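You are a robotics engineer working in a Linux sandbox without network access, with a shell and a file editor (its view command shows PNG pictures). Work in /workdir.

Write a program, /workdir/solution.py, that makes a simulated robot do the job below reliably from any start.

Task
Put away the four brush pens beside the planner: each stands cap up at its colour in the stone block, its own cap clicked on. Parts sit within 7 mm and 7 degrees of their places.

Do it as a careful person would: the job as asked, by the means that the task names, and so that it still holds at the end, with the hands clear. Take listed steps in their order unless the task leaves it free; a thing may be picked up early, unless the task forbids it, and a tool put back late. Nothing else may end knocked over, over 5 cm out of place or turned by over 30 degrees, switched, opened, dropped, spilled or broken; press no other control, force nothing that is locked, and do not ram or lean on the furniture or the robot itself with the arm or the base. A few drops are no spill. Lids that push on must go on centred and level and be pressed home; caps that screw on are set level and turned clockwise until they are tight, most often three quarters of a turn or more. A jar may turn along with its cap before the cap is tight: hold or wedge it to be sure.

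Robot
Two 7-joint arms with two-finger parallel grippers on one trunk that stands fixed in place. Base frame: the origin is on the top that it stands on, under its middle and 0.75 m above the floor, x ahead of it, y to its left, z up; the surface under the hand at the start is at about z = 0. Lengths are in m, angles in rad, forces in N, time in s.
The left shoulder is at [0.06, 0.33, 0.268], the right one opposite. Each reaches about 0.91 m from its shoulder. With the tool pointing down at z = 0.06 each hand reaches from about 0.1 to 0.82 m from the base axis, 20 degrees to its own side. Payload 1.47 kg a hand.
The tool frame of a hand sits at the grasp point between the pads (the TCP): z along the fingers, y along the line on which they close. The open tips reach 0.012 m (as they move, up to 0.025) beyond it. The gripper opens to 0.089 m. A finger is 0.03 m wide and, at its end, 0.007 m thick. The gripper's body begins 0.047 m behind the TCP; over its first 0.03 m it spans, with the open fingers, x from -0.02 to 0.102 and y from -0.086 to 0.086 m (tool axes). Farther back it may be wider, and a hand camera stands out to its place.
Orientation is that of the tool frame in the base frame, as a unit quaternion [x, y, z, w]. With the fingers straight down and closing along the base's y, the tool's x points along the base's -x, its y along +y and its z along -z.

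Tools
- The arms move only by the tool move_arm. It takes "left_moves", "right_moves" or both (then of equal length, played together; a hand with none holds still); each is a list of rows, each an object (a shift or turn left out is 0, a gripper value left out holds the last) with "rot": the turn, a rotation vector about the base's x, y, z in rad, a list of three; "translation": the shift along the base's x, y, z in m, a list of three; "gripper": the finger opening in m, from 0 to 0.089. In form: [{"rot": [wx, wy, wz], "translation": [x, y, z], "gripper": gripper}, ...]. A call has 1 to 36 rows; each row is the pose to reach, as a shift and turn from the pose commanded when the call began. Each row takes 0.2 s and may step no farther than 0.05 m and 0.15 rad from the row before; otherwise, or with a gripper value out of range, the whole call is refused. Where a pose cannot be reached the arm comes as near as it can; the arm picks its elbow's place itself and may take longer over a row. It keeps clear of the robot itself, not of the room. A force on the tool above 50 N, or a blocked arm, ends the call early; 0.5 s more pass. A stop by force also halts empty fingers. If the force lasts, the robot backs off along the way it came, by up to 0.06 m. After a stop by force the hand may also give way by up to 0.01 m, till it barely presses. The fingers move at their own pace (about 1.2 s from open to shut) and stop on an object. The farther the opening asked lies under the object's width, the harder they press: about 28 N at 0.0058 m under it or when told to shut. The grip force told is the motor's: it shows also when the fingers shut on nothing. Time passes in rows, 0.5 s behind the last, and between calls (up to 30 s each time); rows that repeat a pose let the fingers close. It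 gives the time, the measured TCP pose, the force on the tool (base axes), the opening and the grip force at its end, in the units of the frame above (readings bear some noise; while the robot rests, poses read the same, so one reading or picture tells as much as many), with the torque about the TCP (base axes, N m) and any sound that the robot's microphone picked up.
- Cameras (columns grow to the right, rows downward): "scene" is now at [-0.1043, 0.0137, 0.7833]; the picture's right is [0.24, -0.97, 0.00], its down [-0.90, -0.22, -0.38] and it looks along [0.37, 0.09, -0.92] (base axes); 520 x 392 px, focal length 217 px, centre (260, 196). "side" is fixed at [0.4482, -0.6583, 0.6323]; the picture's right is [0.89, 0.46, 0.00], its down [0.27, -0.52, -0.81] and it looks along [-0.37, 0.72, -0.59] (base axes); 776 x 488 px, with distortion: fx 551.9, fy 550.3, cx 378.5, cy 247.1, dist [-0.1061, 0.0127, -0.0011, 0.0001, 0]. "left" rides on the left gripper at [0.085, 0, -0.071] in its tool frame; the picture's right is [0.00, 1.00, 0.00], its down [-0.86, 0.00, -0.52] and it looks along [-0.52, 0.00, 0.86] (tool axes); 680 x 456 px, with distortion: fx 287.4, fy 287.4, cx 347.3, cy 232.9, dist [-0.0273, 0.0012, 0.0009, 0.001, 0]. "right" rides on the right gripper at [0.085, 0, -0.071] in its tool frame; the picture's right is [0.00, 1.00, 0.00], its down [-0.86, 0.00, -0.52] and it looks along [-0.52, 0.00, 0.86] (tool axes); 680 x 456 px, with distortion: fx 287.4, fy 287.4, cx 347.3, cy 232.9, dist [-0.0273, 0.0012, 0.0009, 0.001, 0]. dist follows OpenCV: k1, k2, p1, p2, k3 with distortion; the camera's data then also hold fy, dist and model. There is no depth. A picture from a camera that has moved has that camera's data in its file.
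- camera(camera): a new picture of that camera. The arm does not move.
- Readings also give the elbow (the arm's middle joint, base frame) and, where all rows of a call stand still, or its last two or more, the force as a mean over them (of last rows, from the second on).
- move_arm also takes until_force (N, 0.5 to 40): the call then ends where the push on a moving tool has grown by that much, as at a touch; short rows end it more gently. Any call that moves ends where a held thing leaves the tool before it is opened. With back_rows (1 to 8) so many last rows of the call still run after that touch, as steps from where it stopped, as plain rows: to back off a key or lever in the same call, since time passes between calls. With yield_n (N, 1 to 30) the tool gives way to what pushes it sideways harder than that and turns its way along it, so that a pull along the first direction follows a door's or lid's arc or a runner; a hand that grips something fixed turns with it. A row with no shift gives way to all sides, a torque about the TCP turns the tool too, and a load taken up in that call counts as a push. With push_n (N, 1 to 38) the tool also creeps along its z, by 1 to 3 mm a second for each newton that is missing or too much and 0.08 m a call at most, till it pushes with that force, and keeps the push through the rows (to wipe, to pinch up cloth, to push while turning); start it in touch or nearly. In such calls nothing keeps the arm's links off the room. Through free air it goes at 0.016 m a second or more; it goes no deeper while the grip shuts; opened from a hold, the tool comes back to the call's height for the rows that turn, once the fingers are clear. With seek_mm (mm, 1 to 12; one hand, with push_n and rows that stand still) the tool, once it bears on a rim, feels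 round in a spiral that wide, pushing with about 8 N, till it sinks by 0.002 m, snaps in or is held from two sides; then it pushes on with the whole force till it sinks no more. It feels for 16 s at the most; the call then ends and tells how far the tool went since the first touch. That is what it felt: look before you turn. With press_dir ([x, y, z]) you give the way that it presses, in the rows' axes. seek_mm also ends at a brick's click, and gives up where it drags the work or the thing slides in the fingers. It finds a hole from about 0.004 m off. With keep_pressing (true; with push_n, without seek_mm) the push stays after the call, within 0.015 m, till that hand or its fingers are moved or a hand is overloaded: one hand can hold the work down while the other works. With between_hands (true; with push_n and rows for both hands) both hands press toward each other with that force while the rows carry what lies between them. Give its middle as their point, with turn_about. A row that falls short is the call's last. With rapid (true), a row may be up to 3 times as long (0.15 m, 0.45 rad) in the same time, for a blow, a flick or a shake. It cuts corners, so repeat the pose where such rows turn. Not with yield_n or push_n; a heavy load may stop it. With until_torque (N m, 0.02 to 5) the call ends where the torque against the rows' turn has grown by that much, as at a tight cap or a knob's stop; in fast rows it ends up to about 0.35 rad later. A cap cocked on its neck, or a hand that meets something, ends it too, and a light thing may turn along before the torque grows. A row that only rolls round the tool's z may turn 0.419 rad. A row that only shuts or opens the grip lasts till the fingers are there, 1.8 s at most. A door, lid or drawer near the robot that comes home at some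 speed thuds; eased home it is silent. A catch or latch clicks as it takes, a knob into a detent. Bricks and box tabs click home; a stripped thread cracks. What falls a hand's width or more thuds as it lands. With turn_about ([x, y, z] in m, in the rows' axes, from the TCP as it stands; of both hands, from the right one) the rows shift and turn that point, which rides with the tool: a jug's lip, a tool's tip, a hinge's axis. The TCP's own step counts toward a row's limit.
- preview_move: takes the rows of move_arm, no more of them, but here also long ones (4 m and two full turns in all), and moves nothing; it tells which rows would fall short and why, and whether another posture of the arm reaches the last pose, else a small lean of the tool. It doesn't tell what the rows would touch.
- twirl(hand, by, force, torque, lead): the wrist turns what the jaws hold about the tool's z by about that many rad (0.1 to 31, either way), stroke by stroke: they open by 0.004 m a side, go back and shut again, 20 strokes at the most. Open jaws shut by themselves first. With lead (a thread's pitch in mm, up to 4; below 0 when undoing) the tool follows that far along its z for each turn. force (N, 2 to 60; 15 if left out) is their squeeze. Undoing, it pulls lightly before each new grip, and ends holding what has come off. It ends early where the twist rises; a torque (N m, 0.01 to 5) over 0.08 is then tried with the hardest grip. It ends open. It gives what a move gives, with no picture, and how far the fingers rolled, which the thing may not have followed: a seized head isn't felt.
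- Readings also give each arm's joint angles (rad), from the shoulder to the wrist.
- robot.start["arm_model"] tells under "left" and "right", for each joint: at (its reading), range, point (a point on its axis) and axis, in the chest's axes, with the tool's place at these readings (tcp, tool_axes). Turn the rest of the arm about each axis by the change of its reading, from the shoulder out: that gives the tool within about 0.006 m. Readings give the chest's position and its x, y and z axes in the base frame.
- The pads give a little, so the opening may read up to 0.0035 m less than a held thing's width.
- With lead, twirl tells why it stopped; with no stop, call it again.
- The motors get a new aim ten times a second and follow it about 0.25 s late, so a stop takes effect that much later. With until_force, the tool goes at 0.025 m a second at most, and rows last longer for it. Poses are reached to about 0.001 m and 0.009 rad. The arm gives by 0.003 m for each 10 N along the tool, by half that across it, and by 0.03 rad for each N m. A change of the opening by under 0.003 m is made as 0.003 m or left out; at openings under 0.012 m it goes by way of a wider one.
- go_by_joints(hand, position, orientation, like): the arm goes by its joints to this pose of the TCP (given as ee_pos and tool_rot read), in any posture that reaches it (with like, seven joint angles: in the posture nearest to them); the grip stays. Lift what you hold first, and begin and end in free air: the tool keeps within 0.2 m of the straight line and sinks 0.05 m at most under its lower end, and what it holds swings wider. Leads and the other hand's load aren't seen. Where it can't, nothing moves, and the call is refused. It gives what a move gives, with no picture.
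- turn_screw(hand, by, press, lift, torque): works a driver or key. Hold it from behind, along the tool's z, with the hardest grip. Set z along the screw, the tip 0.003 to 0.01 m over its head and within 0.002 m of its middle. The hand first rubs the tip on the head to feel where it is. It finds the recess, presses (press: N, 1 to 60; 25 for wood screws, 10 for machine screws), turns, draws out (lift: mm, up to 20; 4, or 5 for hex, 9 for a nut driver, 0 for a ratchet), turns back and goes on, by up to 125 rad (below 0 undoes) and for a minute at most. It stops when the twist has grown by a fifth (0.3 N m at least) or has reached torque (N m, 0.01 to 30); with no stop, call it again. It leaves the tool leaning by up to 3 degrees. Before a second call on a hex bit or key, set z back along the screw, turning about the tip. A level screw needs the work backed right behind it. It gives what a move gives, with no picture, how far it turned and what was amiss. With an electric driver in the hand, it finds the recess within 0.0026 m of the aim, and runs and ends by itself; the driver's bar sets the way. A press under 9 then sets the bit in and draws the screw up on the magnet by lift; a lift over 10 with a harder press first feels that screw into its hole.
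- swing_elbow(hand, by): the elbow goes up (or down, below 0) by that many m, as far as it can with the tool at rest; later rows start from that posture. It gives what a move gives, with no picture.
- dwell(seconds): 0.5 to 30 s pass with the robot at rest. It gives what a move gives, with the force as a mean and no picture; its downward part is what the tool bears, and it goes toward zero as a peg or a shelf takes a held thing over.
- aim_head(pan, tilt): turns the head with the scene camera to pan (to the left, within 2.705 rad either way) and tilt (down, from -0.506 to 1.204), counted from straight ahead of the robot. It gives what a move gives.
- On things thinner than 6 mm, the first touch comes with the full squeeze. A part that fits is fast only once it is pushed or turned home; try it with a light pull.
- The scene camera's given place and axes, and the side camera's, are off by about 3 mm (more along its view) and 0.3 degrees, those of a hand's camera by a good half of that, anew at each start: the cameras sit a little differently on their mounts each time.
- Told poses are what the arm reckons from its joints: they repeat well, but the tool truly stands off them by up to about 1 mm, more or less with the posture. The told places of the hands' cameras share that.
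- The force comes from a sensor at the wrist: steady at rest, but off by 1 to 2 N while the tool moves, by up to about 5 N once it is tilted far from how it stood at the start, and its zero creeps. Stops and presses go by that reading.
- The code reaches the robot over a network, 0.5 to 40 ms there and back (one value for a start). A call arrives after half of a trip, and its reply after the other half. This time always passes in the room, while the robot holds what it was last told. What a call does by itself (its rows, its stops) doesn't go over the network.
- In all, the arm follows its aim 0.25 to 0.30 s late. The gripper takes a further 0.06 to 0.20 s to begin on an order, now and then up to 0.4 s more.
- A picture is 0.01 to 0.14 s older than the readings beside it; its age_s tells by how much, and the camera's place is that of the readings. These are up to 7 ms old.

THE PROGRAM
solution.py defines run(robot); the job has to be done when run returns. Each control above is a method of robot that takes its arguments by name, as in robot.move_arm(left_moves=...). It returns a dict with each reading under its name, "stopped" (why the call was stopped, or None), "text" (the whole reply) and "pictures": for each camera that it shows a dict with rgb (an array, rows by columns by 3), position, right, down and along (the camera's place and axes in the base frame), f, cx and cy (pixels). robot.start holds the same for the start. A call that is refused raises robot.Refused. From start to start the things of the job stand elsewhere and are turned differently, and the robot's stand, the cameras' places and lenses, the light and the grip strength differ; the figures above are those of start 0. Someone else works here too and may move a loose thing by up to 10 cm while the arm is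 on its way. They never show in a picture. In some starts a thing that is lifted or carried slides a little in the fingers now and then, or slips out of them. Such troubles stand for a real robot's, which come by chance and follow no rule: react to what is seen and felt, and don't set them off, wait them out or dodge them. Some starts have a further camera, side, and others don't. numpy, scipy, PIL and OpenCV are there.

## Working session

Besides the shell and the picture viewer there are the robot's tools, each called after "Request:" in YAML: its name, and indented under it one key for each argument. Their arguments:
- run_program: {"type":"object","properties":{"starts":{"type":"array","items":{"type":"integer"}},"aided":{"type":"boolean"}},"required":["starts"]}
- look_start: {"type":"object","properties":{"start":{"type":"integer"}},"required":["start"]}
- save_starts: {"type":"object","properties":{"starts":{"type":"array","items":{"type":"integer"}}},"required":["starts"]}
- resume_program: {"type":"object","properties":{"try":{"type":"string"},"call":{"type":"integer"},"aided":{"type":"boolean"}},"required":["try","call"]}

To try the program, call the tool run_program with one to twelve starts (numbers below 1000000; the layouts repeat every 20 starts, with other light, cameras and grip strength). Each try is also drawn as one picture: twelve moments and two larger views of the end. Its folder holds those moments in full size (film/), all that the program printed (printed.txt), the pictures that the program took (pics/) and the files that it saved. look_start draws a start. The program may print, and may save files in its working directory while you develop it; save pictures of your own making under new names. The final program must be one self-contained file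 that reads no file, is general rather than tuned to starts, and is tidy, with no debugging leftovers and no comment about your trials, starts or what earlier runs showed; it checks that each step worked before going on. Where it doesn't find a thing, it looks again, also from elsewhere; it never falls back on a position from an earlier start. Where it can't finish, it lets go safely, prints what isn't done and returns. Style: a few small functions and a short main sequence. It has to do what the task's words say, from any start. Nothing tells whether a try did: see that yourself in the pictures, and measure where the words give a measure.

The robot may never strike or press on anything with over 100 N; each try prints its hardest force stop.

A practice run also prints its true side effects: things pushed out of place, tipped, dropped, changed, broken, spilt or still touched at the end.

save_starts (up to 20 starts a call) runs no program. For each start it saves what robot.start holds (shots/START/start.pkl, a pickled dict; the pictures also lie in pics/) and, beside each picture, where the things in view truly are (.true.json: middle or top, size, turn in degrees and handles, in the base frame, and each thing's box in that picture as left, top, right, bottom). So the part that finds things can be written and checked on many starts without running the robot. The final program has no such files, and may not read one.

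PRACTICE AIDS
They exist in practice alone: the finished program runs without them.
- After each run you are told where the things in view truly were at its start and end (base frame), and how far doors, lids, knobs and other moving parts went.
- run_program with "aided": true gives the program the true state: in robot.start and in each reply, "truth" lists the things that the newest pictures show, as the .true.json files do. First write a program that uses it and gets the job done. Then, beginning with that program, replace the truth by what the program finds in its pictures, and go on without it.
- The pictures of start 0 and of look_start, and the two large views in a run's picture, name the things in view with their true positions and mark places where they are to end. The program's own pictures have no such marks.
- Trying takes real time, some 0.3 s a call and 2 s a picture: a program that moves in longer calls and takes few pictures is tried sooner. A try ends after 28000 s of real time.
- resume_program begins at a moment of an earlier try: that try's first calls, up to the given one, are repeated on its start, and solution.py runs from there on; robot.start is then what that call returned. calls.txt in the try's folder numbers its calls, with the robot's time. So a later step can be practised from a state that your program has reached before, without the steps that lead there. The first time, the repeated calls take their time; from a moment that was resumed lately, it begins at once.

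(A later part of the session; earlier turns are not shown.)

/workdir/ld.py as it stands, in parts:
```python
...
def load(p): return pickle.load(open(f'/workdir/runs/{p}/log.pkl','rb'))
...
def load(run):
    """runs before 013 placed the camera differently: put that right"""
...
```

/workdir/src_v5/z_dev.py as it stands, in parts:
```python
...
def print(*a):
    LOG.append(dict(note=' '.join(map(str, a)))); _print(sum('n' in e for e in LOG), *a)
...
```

View /workdir/v/final_blocks.png

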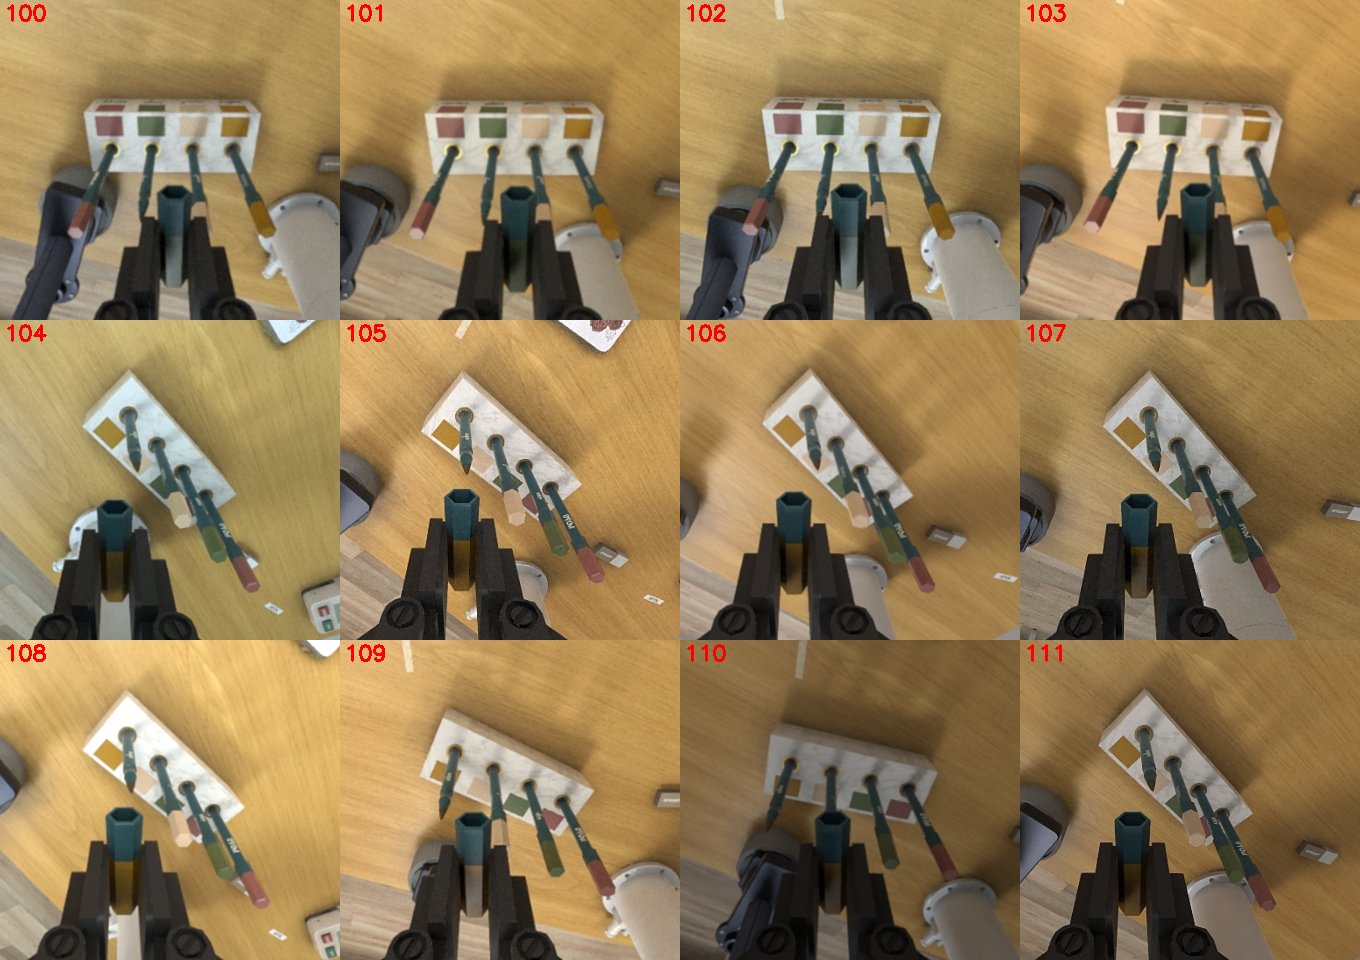

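Request:
run_program:
  starts: [112,113,114,115,116,117,118,119]
  aided: false

```text
start 112: the program ran to its end; ended at 441 s after 283 calls; force stops 0; side effects: none; picture: runs/026_start112/film.png
truly, at the start (base frame, m): stone pen block middle [0.211, -0.019, 0.028], turned -99.0 degrees; ochre brush pen middle [0.272, 0.323, 0.005], turned -90.0 degrees; sand brush pen middle [0.324, 0.36, 0.005], turned -114.0 degrees; sage brush pen middle [0.431, -0.018, 0.017], turned 14.0 degrees; rose brush pen middle [0.367, -0.117, 0.005], turned 154.0 degrees; ochre pen cap middle [0.198, 0.189, 0.006], turned -87.0 degrees; sand pen cap middle [0.251, -0.235, 0.006], turned -90.0 degrees; sage pen cap middle [0.332, 0.134, 0.017], turned 151.0 degrees; rose pen cap middle [0.206, 0.27, 0.006], turned -90.0 degrees; black fineliner cap middle [0.669, -0.111, 0.122], turned 0.0 degrees; sepia fineliner cap middle [0.669, -0.137, 0.122], turned 0.0 degrees; blush highlighter cap middle [0.669, -0.163, 0.122], turned 0.0 degrees; binder clip lever middle [0.479, 0.008, 0.015], turned to 31.4 degrees (shut 0.0, open 68.0); wire binder clip middle [0.482, -0.003, 0.002], turned -70.0 degrees; right calendar page middle [0.436, 0.07, 0.013], its own corners [[0.316, 0.101, 0.009], [0.364, -0.028, 0.014], [0.554, 0.04, 0.014], [0.509, 0.171, 0.009]], 100% lying open; planner middle [0.439, 0.066, 0.007], turned -70.0 degrees
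truly, at the end (base frame, m): stone pen block middle [0.211, -0.019, 0.028], turned -99.0 degrees; ochre brush pen middle [0.229, 0.049, 0.102], turned 112.0 degrees; sand brush pen middle [0.222, 0.003, 0.102], turned 129.0 degrees; sage brush pen middle [0.215, -0.043, 0.102], turned 139.0 degrees; rose brush pen middle [0.208, -0.088, 0.102], turned -101.0 degrees; ochre pen cap middle [0.229, 0.049, 0.177], turned -70.0 degrees; sand pen cap middle [0.222, 0.003, 0.177], turned -60.0 degrees; sage pen cap middle [0.214, -0.042, 0.177], turned -56.0 degrees; rose pen cap middle [0.208, -0.088, 0.177], turned -140.0 degrees; swatch card middle [0.26, 0.65, 0.0], its own corners [[0.216, 0.697, 0.0], [0.231, 0.593, 0.0], [0.304, 0.603, 0.0], [0.289, 0.707, 0.0]], 100% lying open; shopping card middle [0.34, 0.83, 0.0], its own corners [[0.308, 0.885, 0.0], [0.299, 0.781, 0.0], [0.372, 0.774, 0.0], [0.382, 0.879, 0.0]], 100% lying open; ink pad lid middle [0.399, 0.65, 0.014], turned to -0.0 degrees (shut 0.0, open 175.0); sepia ink pad middle [0.4, 0.65, 0.006], turned -90.0 degrees; print key middle [0.316, -0.532, 0.039], slid to -0.0 (shut 0.0, open 0.002); 'to do' stamp middle [0.488, 0.702, 0.017], turned -78.0 degrees; label printer middle [0.36, -0.51, 0.018], turned -90.0 degrees
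truly, parts that move: binder clip lever turns from 0 (shut) to 68 (open) degrees: 31.4 at the start, 31.4 to 31.4 on the way, 31.4 at the end; print key slides from 0 (shut) to 2 (open) mm: -0 at the start, -0 to -0 on the way, -0 at the end; label printer's power key slides from 0 (shut) to 2 (open) mm: -0 at the start, -0 to -0 on the way, -0 at the end; cassette flap turns from 0 (shut) to 110 (open) degrees: -0 at the start, -0 to -0 on the way, -0 at the end; binder clip lever turns from 0 (shut) to 67 (open) degrees: 32.2 at the start, 32 to 33.7 on the way, 32.5 at the end; planner cover turns from 0 (shut) to 180 (open) degrees: 177.9 at the start, 177.9 to 177.9 on the way, 177.9 at the end; planner spine turns from -2 (shut) to 93 (open) degrees: 89 at the start, 89 to 89 on the way, 89 at the end; ink pad lid turns from 0 (shut) to 175 (open) degrees: -0 at the start, -0 to -0 on the way, -0 at the end

start 113: the program ran to its end; ended at 509 s after 311 calls; force stops 0; side effects: none; picture: runs/026_start113/film.png
truly, at the start (base frame, m): stone pen block middle [0.162, -0.072, 0.028], turned -74.0 degrees; ochre brush pen middle [0.237, 0.274, 0.005], turned -93.0 degrees; sand brush pen middle [0.274, 0.31, 0.005], turned -114.0 degrees; sage brush pen middle [0.378, -0.072, 0.017], turned 16.0 degrees; rose brush pen middle [0.317, -0.167, 0.005], turned 154.0 degrees; ochre pen cap middle [0.156, 0.145, 0.006], turned -90.0 degrees; sand pen cap middle [0.201, -0.285, 0.006], turned -90.0 degrees; sage pen cap middle [0.272, 0.075, 0.017], turned 154.0 degrees; rose pen cap middle [0.156, 0.22, 0.006], turned -90.0 degrees; blush highlighter cap middle [0.619, -0.213, 0.122], turned 0.0 degrees; sepia fineliner cap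 middle [0.619, -0.187, 0.122], turned 0.0 degrees; black fineliner cap middle [0.619, -0.161, 0.122], turned 0.0 degrees; left calendar page middle [0.326, 0.145, 0.012], its own corners [[0.207, 0.169, 0.014], [0.257, 0.041, 0.009], [0.447, 0.12, 0.009], [0.393, 0.246, 0.014]], 100% lying open; planner cover middle [0.325, 0.147, 0.007], turned to 177.9 degrees (shut 0.0, open 180.0); blush highlighter middle [0.62, -0.213, 0.066], turned 0.0 degrees; sepia fineliner middle [0.62, -0.187, 0.066], turned 0.0 degrees
truly, at the end (base frame, m): stone pen block middle [0.162, -0.072, 0.028], turned -74.0 degrees; ochre brush pen middle [0.149, -0.004, 0.102], turned 150.0 degrees; sand brush pen middle [0.162, -0.048, 0.102], turned 159.0 degrees; sage brush pen middle [0.175, -0.093, 0.102], turned 119.0 degrees; rose brush pen middle [0.187, -0.136, 0.102], turned -101.0 degrees; ochre pen cap middle [0.149, -0.004, 0.177], turned -30.0 degrees; sand pen cap middle [0.162, -0.048, 0.177], turned 122.0 degrees; sage pen cap middle [0.175, -0.093, 0.177], turned -90.0 degrees; rose pen cap middle [0.187, -0.136, 0.177], turned -148.0 degrees; shopping card middle [0.29, 0.78, 0.0], its own corners [[0.258, 0.835, 0.0], [0.249, 0.731, 0.0], [0.322, 0.724, 0.0], [0.332, 0.829, 0.0]], 100% lying open; print key middle [0.266, -0.582, 0.039], slid to -0.0 (shut 0.0, open 0.002); ink pad lid middle [0.349, 0.6, 0.014], turned to -0.0 degrees (shut 0.0, open 175.0); punch plunger middle [0.442, 0.8, 0.043], slid to -0.0 (shut 0.0, open 0.007); cassette flap middle [0.34, -0.56, 0.035], turned to -0.0 degrees (shut 0.0, open 110.0); swatch card middle [0.21, 0.6, 0.0], its own corners [[0.166, 0.647, 0.0], [0.181, 0.543, 0.0], [0.254, 0.553, 0.0], [0.239, 0.657, 0.0]], 100%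 lying open; label printer middle [0.31, -0.56, 0.018], turned -90.0 degrees
truly, parts that move: planner cover turns from 0 (shut) to 180 (open) degrees: 177.9 at the start, 177.9 to 177.9 on the way, 177.9 at the end; cassette flap turns from 0 (shut) to 110 (open) degrees: -0 at the start, -0 to -0 on the way, -0 at the end; binder clip lever turns from 0 (shut) to 67 (open) degrees: 32.3 at the start, 32.3 to 33.9 on the way, 32.3 at the end; print key slides from 0 (shut) to 2 (open) mm: -0 at the start, -0 to -0 on the way, -0 at the end; label printer's power key slides from 0 (shut) to 2 (open) mm: -0 at the start, -0 to -0 on the way, -0 at the end; binder clip lever turns from 0 (shut) to 68 (open) degrees: 31.4 at the start, 31.4 to 31.4 on the way, 31.4 at the end; punch plunger slides from 0 (shut) to 7 (open) mm: -0 at the start, -0 to -0 on the way, -0 at the end; ink pad lid turns from 0 (shut) to 175 (open) degrees: -0 at the start, -0 to -0 on the way, -0 at the end
Trying again: the left hand fell short: stopped in row 4 (left hand): the held thing left the tool; the commanded pose is now the measured one.

start 114: the program ran to its end; ended at 445 s after 279 calls; force stops 0; side effects: none; picture: runs/026_start114/film.png
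truly, at the start (base frame, m): stone pen block middle [0.232, -0.107, 0.028], turned -84.0 degrees; ochre brush pen middle [0.29, 0.326, 0.005], turned -89.0 degrees; sand brush pen middle [0.324, 0.36, 0.005], turned -114.0 degrees; sage brush pen middle [0.426, -0.035, 0.017], turned 13.0 degrees; rose brush pen middle [0.367, -0.117, 0.005], turned 154.0 degrees; ochre pen cap middle [0.219, 0.191, 0.006], turned -86.0 degrees; sand pen cap middle [0.251, -0.235, 0.006], turned -90.0 degrees; sage pen cap middle [0.329, 0.118, 0.017], turned 150.0 degrees; rose pen cap middle [0.206, 0.27, 0.006], turned -90.0 degrees; left calendar page middle [0.386, 0.185, 0.012], its own corners [[0.268, 0.216, 0.014], [0.312, 0.085, 0.009], [0.506, 0.153, 0.009], [0.459, 0.282, 0.014]], 100% lying open; planner cover middle [0.385, 0.187, 0.007], turned to 177.9 degrees (shut 0.0, open 180.0); binder clip lever middle [0.361, 0.25, 0.015], turned to 32.2 degrees (shut 0.0, open 67.0); right calendar page middle [0.432, 0.053, 0.013], its own corners [[0.312, 0.085, 0.009], [0.359, -0.044, 0.014], [0.549, 0.022, 0.014], [0.506, 0.153, 0.009]], 100% lying open; wire binder clip middle [0.358, 0.261, 0.002], turned 107.0 degrees; bookmark ribbon middle [0.278, 0.081, 0.002], its own corners [[0.311, 0.086, 0.006], [0.308, 0.094, 0.006], [0.245, 0.076, 0.0], [0.248, 0.067, 0.0]], 100% lying open; planner middle [0.435, 0.049, 0.007], turned -71.0 degrees
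truly, at the end (base frame, m): stone pen block middle [0.232, -0.107, 0.028], turned -84.0 degrees; ochre brush pen middle [0.233, -0.038, 0.102], turned 130.0 degrees; sand brush pen middle [0.237, -0.084, 0.102], turned 134.0 degrees; sage brush pen middle [0.242, -0.129, 0.102], turned 109.0 degrees; rose brush pen middle [0.246, -0.175, 0.102], turned -61.0 degrees; ochre pen cap middle [0.233, -0.038, 0.177], turned -40.0 degrees; sand pen cap middle [0.237, -0.084, 0.177], turned -36.0 degrees; sage pen cap middle [0.242, -0.129, 0.177], turned -77.0 degrees; rose pen cap middle [0.246, -0.175, 0.177], turned -110.0 degrees; swatch card middle [0.26, 0.65, 0.0], its own corners [[0.216, 0.697, 0.0], [0.231, 0.593, 0.0], [0.304, 0.603, 0.0], [0.289, 0.707, 0.0]], 100% lying open; shopping card middle [0.34, 0.83, 0.0], its own corners [[0.308, 0.885, 0.0], [0.299, 0.781, 0.0], [0.372, 0.774, 0.0], [0.382, 0.879, 0.0]], 100% lying open; ink pad lid middle [0.399, 0.65, 0.014], turned to -0.0 degrees (shut 0.0, open 175.0); sepia ink pad middle [0.4, 0.65, 0.006], turned -90.0 degrees; print key middle [0.316, -0.532, 0.039], slid to -0.0 (shut 0.0, open 0.002); 'to do' stamp middle [0.488, 0.702, 0.017], turned -78.0 degrees; punch plunger middle [0.492, 0.85, 0.043], slid to -0.0 (shut 0.0, open 0.007)
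truly, parts that move: planner cover turns from 0 (shut) to 180 (open) degrees: 177.9 at the start, 177.9 to 177.9 on the way, 177.9 at the end; binder clip lever turns from 0 (shut) to 67 (open) degrees: 32.2 at the start, 32.1 to 33.8 on the way, 32.2 at the end; print key slides from 0 (shut) to 2 (open) mm: -0 at the start, -0 to -0 on the way, -0 at the end; label printer's power key slides from 0 (shut) to 2 (open) mm: -0 at the start, -0 to -0 on the way, -0 at the end; cassette flap turns from 0 (shut) to 110 (open) degrees: -0 at the start, -0 to -0 on the way, -0 at the end; binder clip lever turns from 0 (shut) to 68 (open) degrees: 31.4 at the start, 31.4 to 31.4 on the way, 31.4 at the end; ink pad lid turns from 0 (shut) to 175 (open) degrees: -0 at the start, -0 to -0 on the way, -0 at the end; punch plunger slides from 0 (shut) to 7 (open) mm: -0 at the start, -0 to -0 on the way, -0 at the end

start 115: the program ran to its end; ended at 464 s after 289 calls; force stops 0; side effects: none; picture: runs/026_start115/film.png
truly, at the start (base frame, m): stone pen block middle [0.192, -0.102, 0.028], turned 96.0 degrees; ochre brush pen middle [0.287, 0.275, 0.005], turned -93.0 degrees; sand brush pen middle [0.288, 0.347, 0.005], turned -110.0 degrees; sage brush pen middle [0.479, -0.04, 0.017], turned 32.0 degrees; rose brush pen middle [0.361, -0.183, 0.005], turned 153.0 degrees; ochre pen cap middle [0.206, 0.145, 0.006], turned -90.0 degrees; sand pen cap middle [0.256, -0.252, 0.006], turned -86.0 degrees; sage pen cap middle [0.337, 0.073, 0.017], turned 169.0 degrees; rose pen cap middle [0.203, 0.206, 0.006], turned -90.0 degrees; left calendar page middle [0.37, 0.155, 0.012], its own corners [[0.248, 0.146, 0.014], [0.332,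 0.037, 0.009], [0.494, 0.163, 0.009], [0.407, 0.271, 0.014]], 100% lying open; planner cover middle [0.368, 0.157, 0.007], turned to 177.9 degrees (shut 0.0, open 180.0); binder clip lever middle [0.325, 0.209, 0.015], turned to 32.0 degrees (shut 0.0, open 67.0); right calendar page middle [0.456, 0.045, 0.013], its own corners [[0.332, 0.036, 0.009], [0.419, -0.071, 0.014], [0.577, 0.054, 0.014], [0.494, 0.163, 0.009]], 100% lying open; wire binder clip middle [0.318, 0.218, 0.002], turned 126.0 degrees; planner middle [0.46, 0.042, 0.007], turned -52.0 degrees; bookmark ribbon middle [0.301, 0.022, 0.002], its own corners [[0.331, 0.037, 0.006], [0.326, 0.044, 0.006], [0.272, 0.006, 0.0], [0.277, -0.001, 0.0]], 100% lying open
truly, at the end (base frame, m): stone pen block middle [0.111, -0.092, 0.028], turned 92.0 degrees; ochre brush pen middle [0.106, -0.16, 0.102], turned 50.0 degrees; sand brush pen middle [0.105, -0.116, 0.102], turned 109.0 degrees; sage brush pen middle [0.102, -0.069, 0.102], turned 120.0 degrees; rose brush pen middle [0.101, -0.023, 0.102], turned -100.0 degrees; ochre pen cap middle [0.106, -0.16, 0.177], turned -89.0 degrees; sand pen cap middle [0.105, -0.116, 0.177], turned -121.0 degrees; sage pen cap middle [0.102, -0.069, 0.177], turned -58.0 degrees; rose pen cap middle [0.101, -0.023, 0.177], turned -40.0 degrees; print key middle [0.316, -0.582, 0.039], slid to -0.0 (shut 0.0, open 0.002); shopping card middle [0.34, 0.78, 0.0], its own corners [[0.308, 0.836, 0.0], [0.299, 0.731, 0.0], [0.372, 0.724, 0.0], [0.381, 0.829, 0.0]], 100% lying open; swatch card middle [0.26, 0.6, 0.0], its own corners [[0.216, 0.647, 0.0], [0.231, 0.543, 0.0], [0.304, 0.553, 0.0], [0.289, 0.657, 0.0]], 100% lying open; label printer's power key middle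 [0.316, -0.534, 0.039], slid to -0.0 (shut 0.0, open 0.002); label printer middle [0.36, -0.56, 0.018], turned -90.0 degrees; ink pad lid middle [0.399, 0.6, 0.014], turned to -0.0 degrees (shut 0.0, open 175.0); cassette flap middle [0.39, -0.56, 0.035], turned to -0.0 degrees (shut 0.0, open 110.0)
truly, parts that move: planner cover turns from 0 (shut) to 180 (open) degrees: 177.9 at the start, 177.9 to 178 on the way, 177.9 at the end; binder clip lever turns from 0 (shut) to 67 (open) degrees: 32 at the start, 32 to 32.4 on the way, 32.4 at the end; print key slides from 0 (shut) to 2 (open) mm: -0 at the start, -0 to -0 on the way, -0 at the end; label printer's power key slides from 0 (shut) to 2 (open) mm: -0 at the start, -0 to -0 on the way, -0 at the end; cassette flap turns from 0 (shut) to 110 (open) degrees: -0 at the start, -0 to -0 on the way, -0 at the end; binder clip lever turns from 0 (shut) to 68 (open) degrees: 31.4 at the start, 31.4 to 31.4 on the way, 31.4 at the end; ink pad lid turns from 0 (shut) to 175 (open) degrees: -0 at the start, -0 to -0 on the way, -0 at the end; binder clip lever turns from 0 (shut) to 67 (open) degrees: 32 at the start, 32 to 32.2 on the way, 32.2 at the end

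start 116: the program ran to its end; ended at 461 s after 285 calls; force stops 0; side effects: none; picture: runs/026_start116/film.png
truly, at the start (base frame, m): stone pen block middle [0.193, -0.187, 0.028], turned 174.0 degrees; ochre brush pen middle [0.287, 0.274, 0.005], turned -93.0 degrees; sand brush pen middle [0.324, 0.31, 0.005], turned -114.0 degrees; sage brush pen middle [0.451, -0.079, 0.017], turned 14.0 degrees; rose brush pen middle [0.367, -0.167, 0.005], turned 154.0 degrees; ochre pen cap middle [0.206, 0.145, 0.006], turned -90.0 degrees; sand pen cap middle [0.251, -0.285, 0.006], turned -90.0 degrees; sage pen cap middle [0.351, 0.072, 0.017], turned 151.0 degrees; rose pen cap middle [0.206, 0.22, 0.006], turned -90.0 degrees; left calendar page middle [0.407, 0.14, 0.012], its own corners [[0.289, 0.169, 0.014], [0.335, 0.039, 0.009], [0.528, 0.11, 0.009], [0.478, 0.239, 0.014]], 100% lying open; planner cover middle [0.406, 0.142, 0.007], turned to 177.9 degrees (shut 0.0, open 180.0); binder clip lever middle [0.381, 0.205, 0.015], turned to 32.9 degrees (shut 0.0, open 67.0); right calendar page middle [0.456, 0.009, 0.013], its own corners [[0.335, 0.039, 0.009], [0.385, -0.09, 0.014], [0.574, -0.02, 0.014], [0.528, 0.11, 0.009]], 100% lying open; wire binder clip middle [0.378, 0.216, 0.002], turned 108.0 degrees; planner middle [0.459, 0.005, 0.007], turned -70.0 degrees; binder clip lever middle [0.499, -0.053, 0.015], turned to 31.4 degrees (shut 0.0, open 68.0)
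truly, at the end (base frame, m): stone pen block middle [0.193, -0.187, 0.028], turned 174.0 degrees; ochre brush pen middle [0.261, -0.201, 0.102], turned 70.0 degrees; sand brush pen middle [0.215, -0.197, 0.102], turned 160.0 degrees; sage brush pen middle [0.169, -0.192, 0.102], turned -149.0 degrees; rose brush pen middle [0.123, -0.188, 0.102], turned -31.0 degrees; ochre pen cap middle [0.261, -0.201, 0.177], turned -49.0 degrees; sand pen cap middle [0.215, -0.197, 0.177], turned -10.0 degrees; sage pen cap middle [0.169, -0.192, 0.177], turned -8.0 degrees; rose pen cap middle [0.123, -0.188, 0.177], turned -10.0 degrees; shopping card middle [0.34, 0.78, 0.0], its own corners [[0.308, 0.835, 0.0], [0.299, 0.731, 0.0], [0.372, 0.724, 0.0], [0.382, 0.829, 0.0]], 100% lying open; print key middle [0.316, -0.582, 0.039], slid to -0.0 (shut 0.0, open 0.002); swatch card middle [0.26, 0.6, 0.0], its own corners [[0.216, 0.647, 0.0], [0.231, 0.543, 0.0], [0.304, 0.553, 0.0], [0.289, 0.657, 0.0]], 100% lying open; label printer's power key middle [0.316, -0.534, 0.039], slid to -0.0 (shut 0.0, open 0.002); ink pad lid middle [0.399, 0.6, 0.014], turned to -0.0 degrees (shut 0.0, open 175.0); label printer middle [0.36, -0.56, 0.018], turned -90.0 degrees; cassette flap middle [0.39, -0.56, 0.035], turned to -0.0 degrees (shut 0.0, open 110.0)
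truly, parts that move: planner cover turns from 0 (shut) to 180 (open) degrees: 177.9 at the start, 177.9 to 178 on the way, 177.9 at the end; binder clip lever turns from 0 (shut) to 67 (open) degrees: 32.9 at the start, 32.9 to 32.9 on the way, 32.9 at the end; binder clip lever turns from 0 (shut) to 68 (open) degrees: 31.4 at the start, 31.4 to 31.4 on the way, 31.4 at the end; binder clip lever turns from 0 (shut) to 67 (open) degrees: 32.9 at the start, 32 to 33.4 on the way, 32.3 at the end; cassette flap turns from 0 (shut) to 110 (open) degrees: -0 at the start, -0 to -0 on the way, -0 at the end; print key slides from 0 (shut) to 2 (open) mm: -0 at the start, -0 to -0 on the way, -0 at the end; label printer's power key slides from 0 (shut) to 2 (open) mm: -0 at the start, -0 to -0 on the way, -0 at the end; binder clip lever turns from 0 (shut) to 68 (open) degrees: 31.4 at the start, 31.4 to 31.4 on the way, 31.4 at the end

start 117: the program ran to its end; ended at 444 s after 278 calls; force stops 0; side effects: none; picture: runs/026_start117/film.png
truly, at the start (base frame, m): stone pen block middle [0.206, -0.114, 0.028], turned -109.0 degrees; ochre brush pen middle [0.287, 0.274, 0.005], turned -93.0 degrees; sand brush pen middle [0.324, 0.31, 0.005], turned -114.0 degrees; sage brush pen middle [0.418, -0.054, 0.017], turned 13.0 degrees; rose brush pen middle [0.344, -0.18, 0.005], turned 152.0 degrees; ochre pen cap middle [0.206, 0.145, 0.006], turned -90.0 degrees; sand pen cap middle [0.251, -0.285, 0.006], turned -90.0 degrees; sage pen cap middle [0.32, 0.099, 0.017], turned 151.0 degrees; rose pen cap middle [0.198, 0.213, 0.006], turned -92.0 degrees; left calendar page middle [0.377, 0.166, 0.012], its own corners [[0.259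, 0.196, 0.014], [0.303, 0.066, 0.009], [0.497, 0.134, 0.009], [0.449, 0.264, 0.014]], 100% lying open; planner cover middle [0.376, 0.168, 0.007], turned to 177.9 degrees (shut 0.0, open 180.0); right calendar page middle [0.423, 0.034, 0.013], its own corners [[0.303, 0.065, 0.009], [0.351, -0.064, 0.014], [0.541, 0.004, 0.014], [0.497, 0.134, 0.009]], 100% lying open; review page middle [0.423, 0.034, 0.012], its own corners [[0.303, 0.065, 0.009], [0.351, -0.064, 0.014], [0.541, 0.004, 0.014], [0.497, 0.134, 0.009]], 100% lying open; planner middle [0.426, 0.03, 0.007], turned -70.0 degrees; binder clip lever middle [0.351, 0.231, 0.015], turned to 32.3 degrees (shut 0.0, open 67.0); wire binder clip middle [0.348, 0.242, 0.002], turned 107.0 degrees
truly, at the end (base frame, m): stone pen block middle [0.206, -0.114, 0.028], turned -109.0 degrees; ochre brush pen middle [0.235, -0.051, 0.102], turned 140.0 degrees; sand brush pen middle [0.221, -0.094, 0.102], turned 71.0 degrees; sage brush pen middle [0.205, -0.138, 0.102], turned 110.0 degrees; rose brush pen middle [0.191, -0.181, 0.102], turned -89.0 degrees; ochre pen cap middle [0.235, -0.051, 0.177], turned -70.0 degrees; sand pen cap middle [0.221, -0.094, 0.177], turned -91.0 degrees; sage pen cap middle [0.205, -0.138, 0.177], turned -89.0 degrees; rose pen cap middle [0.191, -0.181, 0.177], turned -99.0 degrees; shopping card middle [0.34, 0.78, 0.0], its own corners [[0.308, 0.835, 0.0], [0.299, 0.731, 0.0], [0.372, 0.724, 0.0], [0.382, 0.829, 0.0]], 100% lying open; print key middle [0.316, -0.582, 0.039], slid to -0.0 (shut 0.0, open 0.002); swatch card middle [0.26, 0.6, 0.0], its own corners [[0.216, 0.647, 0.0], [0.231, 0.543, 0.0], [0.304, 0.553, 0.0], [0.289, 0.657, 0.0]], 100% lying open; label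 printer's power key middle [0.316, -0.534, 0.039], slid to -0.0 (shut 0.0, open 0.002); ink pad lid middle [0.399, 0.6, 0.014], turned to -0.0 degrees (shut 0.0, open 175.0); label printer middle [0.36, -0.56, 0.018], turned -90.0 degrees; cassette flap middle [0.39, -0.56, 0.035], turned to -0.0 degrees (shut 0.0, open 110.0)
truly, parts that move: planner cover turns from 0 (shut) to 180 (open) degrees: 177.9 at the start, 177.9 to 178 on the way, 177.9 at the end; binder clip lever turns from 0 (shut) to 67 (open) degrees: 32.3 at the start, 31.9 to 34.1 on the way, 32.2 at the end; cassette flap turns from 0 (shut) to 110 (open) degrees: -0 at the start, -0 to -0 on the way, -0 at the end; label printer's power key slides from 0 (shut) to 2 (open) mm: -0 at the start, -0 to -0 on the way, -0 at the end; print key slides from 0 (shut) to 2 (open) mm: -0 at the start, -0 to -0 on the way, -0 at the end; binder clip lever turns from 0 (shut) to 68 (open) degrees: 31.4 at the start, 31.4 to 31.4 on the way, 31.4 at the end; planner spine turns from -2 (shut) to 93 (open) degrees: 89 at the start, 89 to 89 on the way, 89 at the end; ink pad lid turns from 0 (shut) to 175 (open) degrees: -0 at the start, -0 to -0 on the way, -0 at the end

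start 118: the program ran to its end; ended at 451 s after 283 calls; force stops 0; side effects: none; picture: runs/026_start118/film.png
truly, at the start (base frame, m): stone pen block middle [0.235, -0.116, 0.028], turned -97.0 degrees; ochre brush pen middle [0.287, 0.274, 0.005], turned -93.0 degrees; sand brush pen middle [0.324, 0.31, 0.005], turned -114.0 degrees; sage brush pen middle [0.441, -0.072, 0.017], turned 17.0 degrees; rose brush pen middle [0.367, -0.167, 0.005], turned 154.0 degrees; ochre pen cap middle [0.206, 0.145, 0.006], turned -90.0 degrees; sand pen cap middle [0.251, -0.285, 0.006], turned -90.0 degrees; sage pen cap middle [0.334, 0.074, 0.017], turned 154.0 degrees; rose pen cap middle [0.206, 0.22, 0.006], turned -90.0 degrees; left calendar page middle [0.386, 0.145, 0.012], its own corners [[0.267, 0.168, 0.014], [0.319, 0.04, 0.009], [0.508, 0.121, 0.009], [0.452, 0.247, 0.014]], 100% lying open; binder clip lever middle [0.357, 0.208, 0.015], turned to 32.5 degrees (shut 0.0, open 67.0); planner cover middle [0.385, 0.147, 0.007], turned to 177.9 degrees (shut 0.0, open 180.0); wire binder clip middle [0.353, 0.219, 0.002], turned 111.0 degrees; olive highlighter cap middle [0.429, 0.305, 0.006], turned 67.0 degrees; right calendar page middle [0.441, 0.016, 0.013], its own corners [[0.319, 0.04, 0.009], [0.375, -0.086, 0.014], [0.56, -0.007, 0.014], [0.508, 0.121, 0.009]], 100% lying open; planner middle [0.444, 0.013, 0.007], turned -67.0 degrees
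truly, at the end (base frame, m): stone pen block middle [0.235, -0.116, 0.028], turned -97.0 degrees; ochre brush pen middle [0.25, -0.049, 0.102], turned 132.0 degrees; sand brush pen middle [0.245, -0.094, 0.102], turned 60.0 degrees; sage brush pen middle [0.239, -0.14, 0.102], turned 110.0 degrees; rose brush pen middle [0.233, -0.185, 0.102], turned -70.0 degrees; ochre pen cap middle [0.25, -0.049, 0.177], turned -50.0 degrees; sand pen cap middle [0.245, -0.094, 0.177], turned -101.0 degrees; sage pen cap middle [0.238, -0.139, 0.177], turned -88.0 degrees; rose pen cap middle [0.233, -0.185, 0.177], turned -152.0 degrees; shopping card middle [0.34, 0.78, 0.0], its own corners [[0.308, 0.835, 0.0], [0.299, 0.731, 0.0], [0.372, 0.724, 0.0], [0.382, 0.829, 0.0]], 100% lying open; print key middle [0.316, -0.582, 0.039], slid to -0.0 (shut 0.0, open 0.002); swatch card middle [0.26, 0.6, 0.0], its own corners [[0.216, 0.647, 0.0], [0.231, 0.543, 0.0], [0.304, 0.553, 0.0], [0.289, 0.657, 0.0]], 100% lying open; label printer's power key middle [0.316, -0.534, 0.039], slid to -0.0 (shut 0.0, open 0.002); ink pad lid middle [0.399, 0.6, 0.014], turned to -0.0 degrees (shut 0.0, open 175.0); label printer middle [0.36, -0.56, 0.018], turned -90.0 degrees; cassette flap middle [0.39, -0.56, 0.035], turned to -0.0 degrees (shut 0.0, open 110.0)
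truly, parts that move: binder clip lever turns from 0 (shut) to 67 (open) degrees: 32.5 at the start, 32 to 34.2 on the way, 32.3 at the end; planner cover turns from 0 (shut) to 180 (open) degrees: 177.9 at the start, 177.9 to 177.9 on the way, 177.9 at the end; cassette flap turns from 0 (shut) to 110 (open) degrees: -0 at the start, -0 to -0 on the way, -0 at the end; label printer's power key slides from 0 (shut) to 2 (open) mm: -0 at the start, -0 to -0 on the way, -0 at the end; print key slides from 0 (shut) to 2 (open) mm: -0 at the start, -0 to -0 on the way, -0 at the end; binder clip lever turns from 0 (shut) to 68 (open) degrees: 31.4 at the start, 31.4 to 31.4 on the way, 31.4 at the end; binder clip lever turns from 0 (shut) to 67 (open) degrees: 32.5 at the start, 32.4 to 32.5 on the way, 32.4 at the end; binder clip lever turns from 0 (shut) to 68 (open) degrees: 31.4 at the start, 31.4 to 31.4 on the way, 31.4 at the end

start 119: the program ran to its end; ended at 444 s after 280 calls; force stops 0; side effects: none; picture: runs/026_start119/film.png
truly, at the start (base frame, m): stone pen block middle [0.132, -0.139, 0.028], turned -105.0 degrees; ochre brush pen middle [0.237, 0.274, 0.005], turned -93.0 degrees; sand brush pen middle [0.274, 0.31, 0.005], turned -114.0 degrees; sage brush pen middle [0.389, -0.074, 0.017], turned 16.0 degrees; rose brush pen middle [0.289, -0.187, 0.005], turned 150.0 degrees; ochre pen cap middle [0.156, 0.145, 0.006], turned -90.0 degrees; sand pen cap middle [0.201, -0.285, 0.006], turned -90.0 degrees; sage pen cap middle [0.284, 0.074, 0.017], turned 153.0 degrees; rose pen cap middle [0.152, 0.209, 0.006], turned -94.0 degrees; blush highlighter cap middle [0.619, -0.213, 0.122], turned 0.0 degrees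; sepia fineliner cap middle [0.619, -0.187, 0.122], turned 0.0 degrees; right calendar page middle [0.39, 0.014, 0.013], its own corners [[0.269, 0.04, 0.009], [0.323, -0.087, 0.014], [0.509, -0.011, 0.014], [0.459, 0.118, 0.009]], 100% lying open; review page middle [0.39, 0.014, 0.012], its own corners [[0.269, 0.04, 0.009], [0.323, -0.087, 0.014], [0.509, -0.011, 0.014], [0.459, 0.118, 0.009]], 100% lying open; black fineliner cap middle [0.619, -0.161, 0.122], turned 0.0 degrees; planner spine middle [0.364, 0.079, 0.008], turned to 89.0 degrees (shut -2.0, open 93.0); planner middle [0.393, 0.01, 0.007], turned -68.0 degrees
truly, at the end (base frame, m): stone pen block middle [0.132, -0.139, 0.028], turned -105.0 degrees; ochre brush pen middle [0.158, -0.074, 0.102], turned 169.0 degrees; sand brush pen middle [0.146, -0.118, 0.102], turned 89.0 degrees; sage brush pen middle [0.133, -0.162, 0.102], turned 109.0 degrees; rose brush pen middle [0.121, -0.207, 0.102], turned -99.0 degrees; ochre pen cap middle [0.158, -0.074, 0.177], turned -16.0 degrees; sand pen cap middle [0.146, -0.118, 0.177], turned -56.0 degrees; sage pen cap middle [0.133, -0.162, 0.177], turned -54.0 degrees; rose pen cap middle [0.121, -0.207, 0.177], turned -99.0 degrees; shopping card middle [0.29, 0.78, 0.0], its own corners [[0.258, 0.835, 0.0], [0.249, 0.731, 0.0], [0.322, 0.724, 0.0], [0.332, 0.829, 0.0]], 100% lying open; print key middle [0.266, -0.582, 0.039], slid to -0.0 (shut 0.0, open 0.002); punch plunger middle [0.442, 0.8, 0.043], slid to -0.0 (shut 0.0, open 0.007); ink pad lid middle [0.349, 0.6, 0.014], turned to -0.0 degrees (shut 0.0, open 175.0); cassette flap middle [0.34, -0.56, 0.035], turned to -0.0 degrees (shut 0.0, open 110.0); swatch card middle [0.21, 0.6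, 0.0], its own corners [[0.166, 0.647, 0.0], [0.181, 0.543, 0.0], [0.254, 0.553, 0.0], [0.239, 0.657, 0.0]], 100% lying open; label printer middle [0.31, -0.56, 0.018], turned -90.0 degrees
truly, parts that move: planner spine turns from -2 (shut) to 93 (open) degrees: 89 at the start, 89 to 89 on the way, 89 at the end; cassette flap turns from 0 (shut) to 110 (open) degrees: -0 at the start, -0 to -0 on the way, -0 at the end; label printer's power key slides from 0 (shut) to 2 (open) mm: -0 at the start, -0 to -0 on the way, -0 at the end; shavings drawer slides from 0 (shut) to 50 (open) mm: 0 at the start, 0 to 0 on the way, 0 at the end; print key slides from 0 (shut) to 2 (open) mm: -0 at the start, -0 to -0 on the way, -0 at the end; binder clip lever turns from 0 (shut) to 68 (open) degrees: 31.4 at the start, 31.4 to 31.4 on the way, 31.4 at the end; planner cover turns from 0 (shut) to 180 (open) degrees: 177.9 at the start, 177.9 to 178 on the way, 177.9 at the end; binder clip lever turns from 0 (shut) to 67 (open) degrees: 32.2 at the start, 32 to 33.8 on the way, 32 at the end
```

```bash
cd /workdir && cat >> meas.py <<'E'
D2={112:((.211,-.019,-99),[(.229,.049),(.222,.003),(.215,-.043),(.208,-.088)],[(.229,.049),(.222,.003),(.214,-.042),(.208,-.088)]),
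113:((.162,-.072,-74),[(.149,-.004),(.162,-.048),(.175,-.093),(.187,-.136)],[(.149,-.004),(.162,-.048),(.175,-.093),(.187,-.136)]),
114:((.232,-.107,-84),[(.233,-.038),(.237,-.084),(.242,-.129),(.246,-.175)],[(.233,-.038),(.237,-.084),(.242,-.129),(.246,-.175)]),
115:((.111,-.092,92),[(.106,-.16),(.105,-.116),(.102,-.069),(.101,-.023)],[(.106,-.16),(.105,-.116),(.102,-.069),(.101,-.023)]),
116:((.193,-.187,174),[(.261,-.201),(.215,-.197),(.169,-.192),(.123,-.188)],[(.261,-.201),(.215,-.197),(.169,-.192),(.123,-.188)]),
117:((.206,-.114,-109),[(.235,-.051),(.221,-.094),(.205,-.138),(.191,-.181)],[(.235,-.051),(.221,-.094),(.205,-.138),(.191,-.181)]),
118:((.235,-.116,-97),[(.25,-.049),(.245,-.094),(.239,-.14),(.233,-.185)],[(.25,-.049),(.245,-.094),(.238,-.139),(.233,-.185)]),
119:((.132,-.139,-105),[(.158,-.074),(.146,-.118),(.133,-.162),(.121,-.207)],[(.158,-.074),(.146,-.118),(.133,-.162),(.121,-.207)])}
for k,((x,y,a),P,C) in D2.items():
    a=np.radians(a); r=np.array([np.cos(a),np.sin(a)]); s=np.array([np.sin(a),-np.cos(a)])
    H=np.array([x,y])-0.007*s+np.outer(0.045*(np.arange(4)-1.5),r)
    P,C=np.array(P),np.array(C)
    print(k,'pen off mm',(1e3*np.linalg.norm(P-H,axis=1)).round(1),'cap off',(1e3*np.linalg.norm(C-H,axis=1)).max().round(1),'tilt<=',np.degrees(np.linalg.norm(C-P,axis=1).max()/0.075).round(1))
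E
python3 meas.py | tail -8
python3 - <<'E' >/dev/null
import glob,cv2,json,numpy as np
from meas import D2
tiles=[]
for k,((x,y,a),P,C) in D2.items():
    fs=sorted(glob.glob(f'runs/026_start{k}/pics/*.png'))
    for f in fs[-14:]:
        j=json.load(open(f[:-4]+'.json'))
        rel=np.array([x,y,0.1])-np.array(j['position']); d=rel@np.array(j['along'])
        if d<0.1 or j['position'][2]<0.28: continue
        u=j['f']*rel@np.array(j['right'])/d+j['cx']; v=j['f']*rel@np.array(j['down'])/d+j['cy']
        if 0<u<680 and 0<v<456 and np.linalg.norm(rel)<0.36: best=(f,u,v)
    f,u,v=best; im=cv2.copyMakeBorder(cv2.imread(f),200,200,200,200,0)
    t=im[int(v)+200-160:int(v)+200+160,int(u)+200-170:int(u)+200+170].copy()
    cv2.putText(t,str(k),(4,20),0,0.7,(0,0,255),2); tiles.append(t)
cv2.imwrite('v/final_blocks2.png',np.vstack([np.hstack(tiles[i:i+4]) for i in (0,4)]))
E
python3 - <<'E'
import glob,json
for f in sorted(glob.glob('/workdir/runs/026_start115/pics/*.json'))[:34]:
    j=json.load(open(f)); print(f.split('/')[-1][:-5],[round(v,2) for v in j['position']],end=' | ')
E
md5sum solution.py final_v1.py runs/026_start119/solution.py
```

```text
112 pen off mm [2.5 1.  0.9 1.4] cap off 2.5 tilt<= 1.1
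113 pen off mm [1.6 0.7 1.3 1.1] cap off 1.6 tilt<= 0.0
114 pen off mm [1.6 0.4 0.8 1.6] cap off 1.6 tilt<= 0.0
115 pen off mm [0.5 1.3 1.4 1.9] cap off 1.9 tilt<= 0.0
116 pen off mm [1.6 0.8 1.  2.4] cap off 2.4 tilt<= 0.0
117 pen off mm [1.5 1.5 0.5 1. ] cap off 1.5 tilt<= 0.0
118 pen off mm [0.9 0.6 0.8 1.4] cap off 1.4 tilt<= 1.1
119 pen off mm [2.4 1.8 0.5 1. ] cap off 2.4 tilt<= 0.0
000_left [0.29, 0.13, 0.39] | 000_right [0.27, -0.16, 0.44] | 000_scene [-0.1, 0.01, 0.79] | 000_side [-0.05, -0.37, 0.88] | 002_left [0.29, 0.13, 0.39] | 004_right [0.27, -0.16, 0.44] | 008_left [0.3, 0.03, 0.44] | 012_left [0.34, -0.3, 0.18] | 014_left [0.34, -0.23, 0.18] | 019_left [0.39, -0.07, 0.18] | 022_left [0.46, -0.11, 0.18] | 029_right [0.37, 0.03, 0.18] | 031_right [0.43, 0.06, 0.18] | 037_left [0.39, -0.02, 0.18] | 040_left [0.32, -0.0, 0.18] | 047_right [0.29, 0.19, 0.18] | 049_right [0.29, 0.11, 0.18] | 054_right [0.29, 0.12, 0.18] | 056_right [0.29, 0.2, 0.18] | 061_right [0.4, 0.3, 0.18] | 063_right [0.4, 0.22, 0.18] | 068_right [0.38, 0.24, 0.18] | 070_right [0.4, 0.31, 0.18] | 075_right [0.36, 0.23, 0.18] | 078_right [0.39, 0.3, 0.18] | 090_right [0.31, -0.1, 0.36] | 092_right [0.21, -0.02, 0.36] | 095_right [0.21, -0.08, 0.3] | 097_right [0.19, -0.09, 0.27] | 109_left [0.33, -0.2, 0.18] | 111_left [0.34, -0.28, 0.18] | 118_left [0.34, -0.25, 0.1] | 123_left [0.24, -0.09, 0.36] | 127_left [0.24, -0.08, 0.14] | e3782ebf3c95e4b9ea72add3d0572c6b  solution.py
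e3782ebf3c95e4b9ea72add3d0572c6b  final_v1.py
e3782ebf3c95e4b9ea72add3d0572c6b  runs/026_start119/solution.py
```

View /workdir/runs/026_start115/film.png

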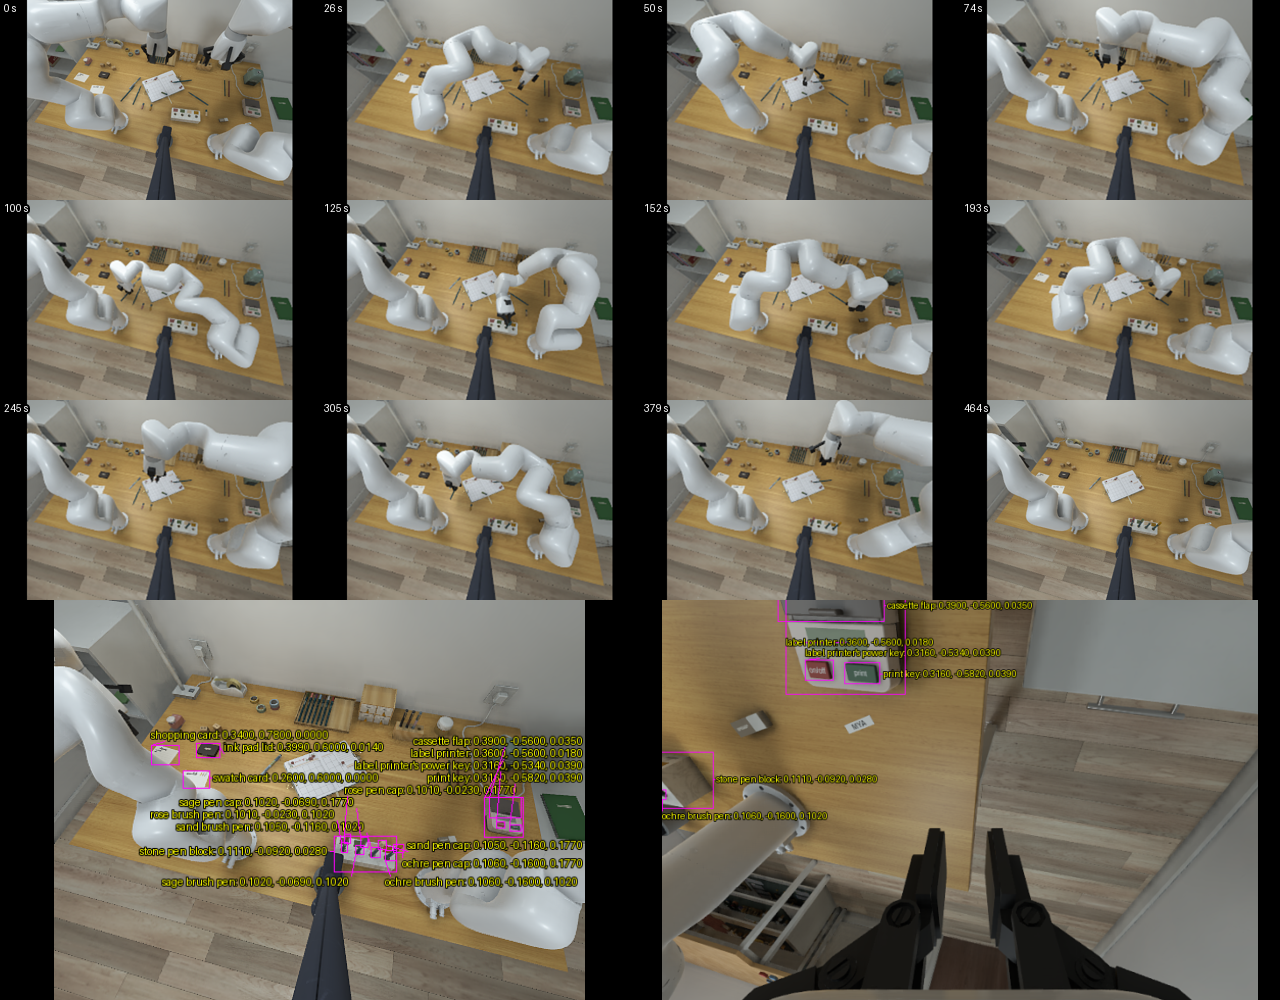

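View /workdir/v/final_blocks2.png

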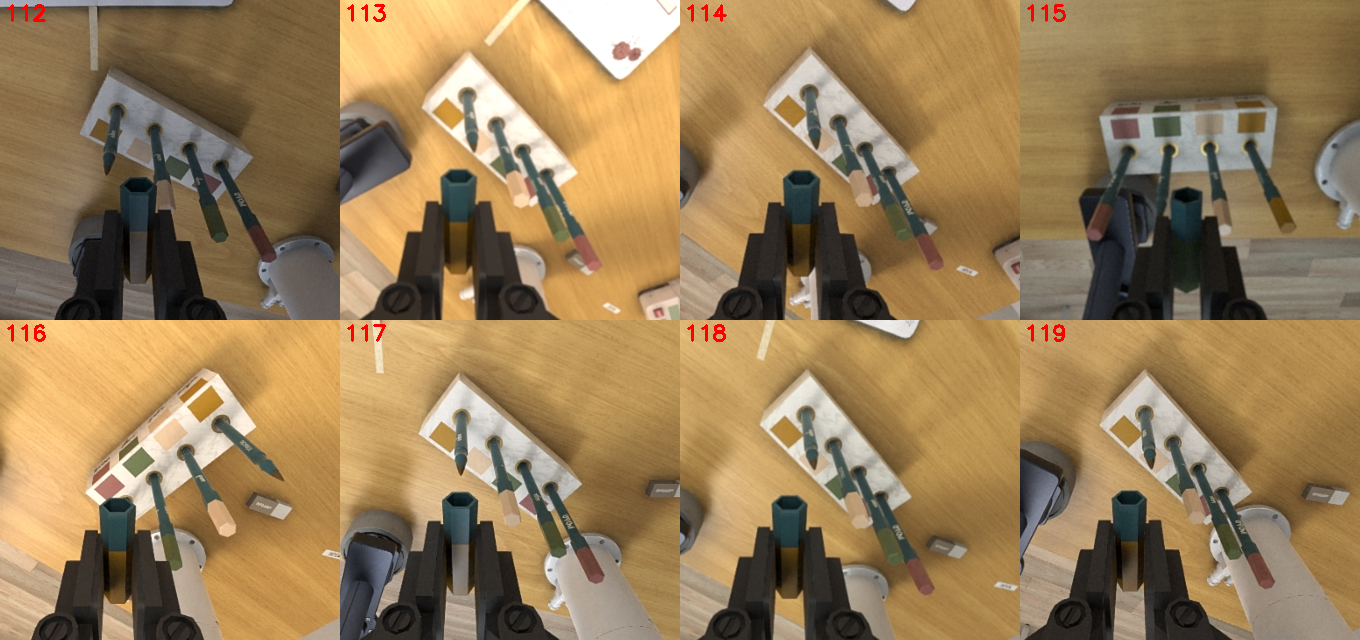

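```bash
cd /workdir && python3 - <<'E'
import glob,json,cv2,numpy as np
fs=sorted(glob.glob('runs/026_start113/pics/*_left.png')+glob.glob('runs/026_start113/pics/*_right.png'))
P=[json.load(open(f[:-4]+'.json'))['position'] for f in fs]
k=[i for i,p in enumerate(P) if i>6 and abs(p[2]-0.44)<0.006]
print([fs[i].split('/')[-1] for i in k])
i=k[0]; T=[]
for f in fs[i-3:i+3]:
    t=cv2.resize(cv2.imread(f),(453,304)); cv2.putText(t,f.split('/')[-1],(4,20),0,0.6,(0,0,255),2); T.append(t)
cv2.imwrite('v/slip113.png',np.vstack([np.hstack(T[:3]),np.hstack(T[3:])]))
E
```

```text
['193_left.png']
```

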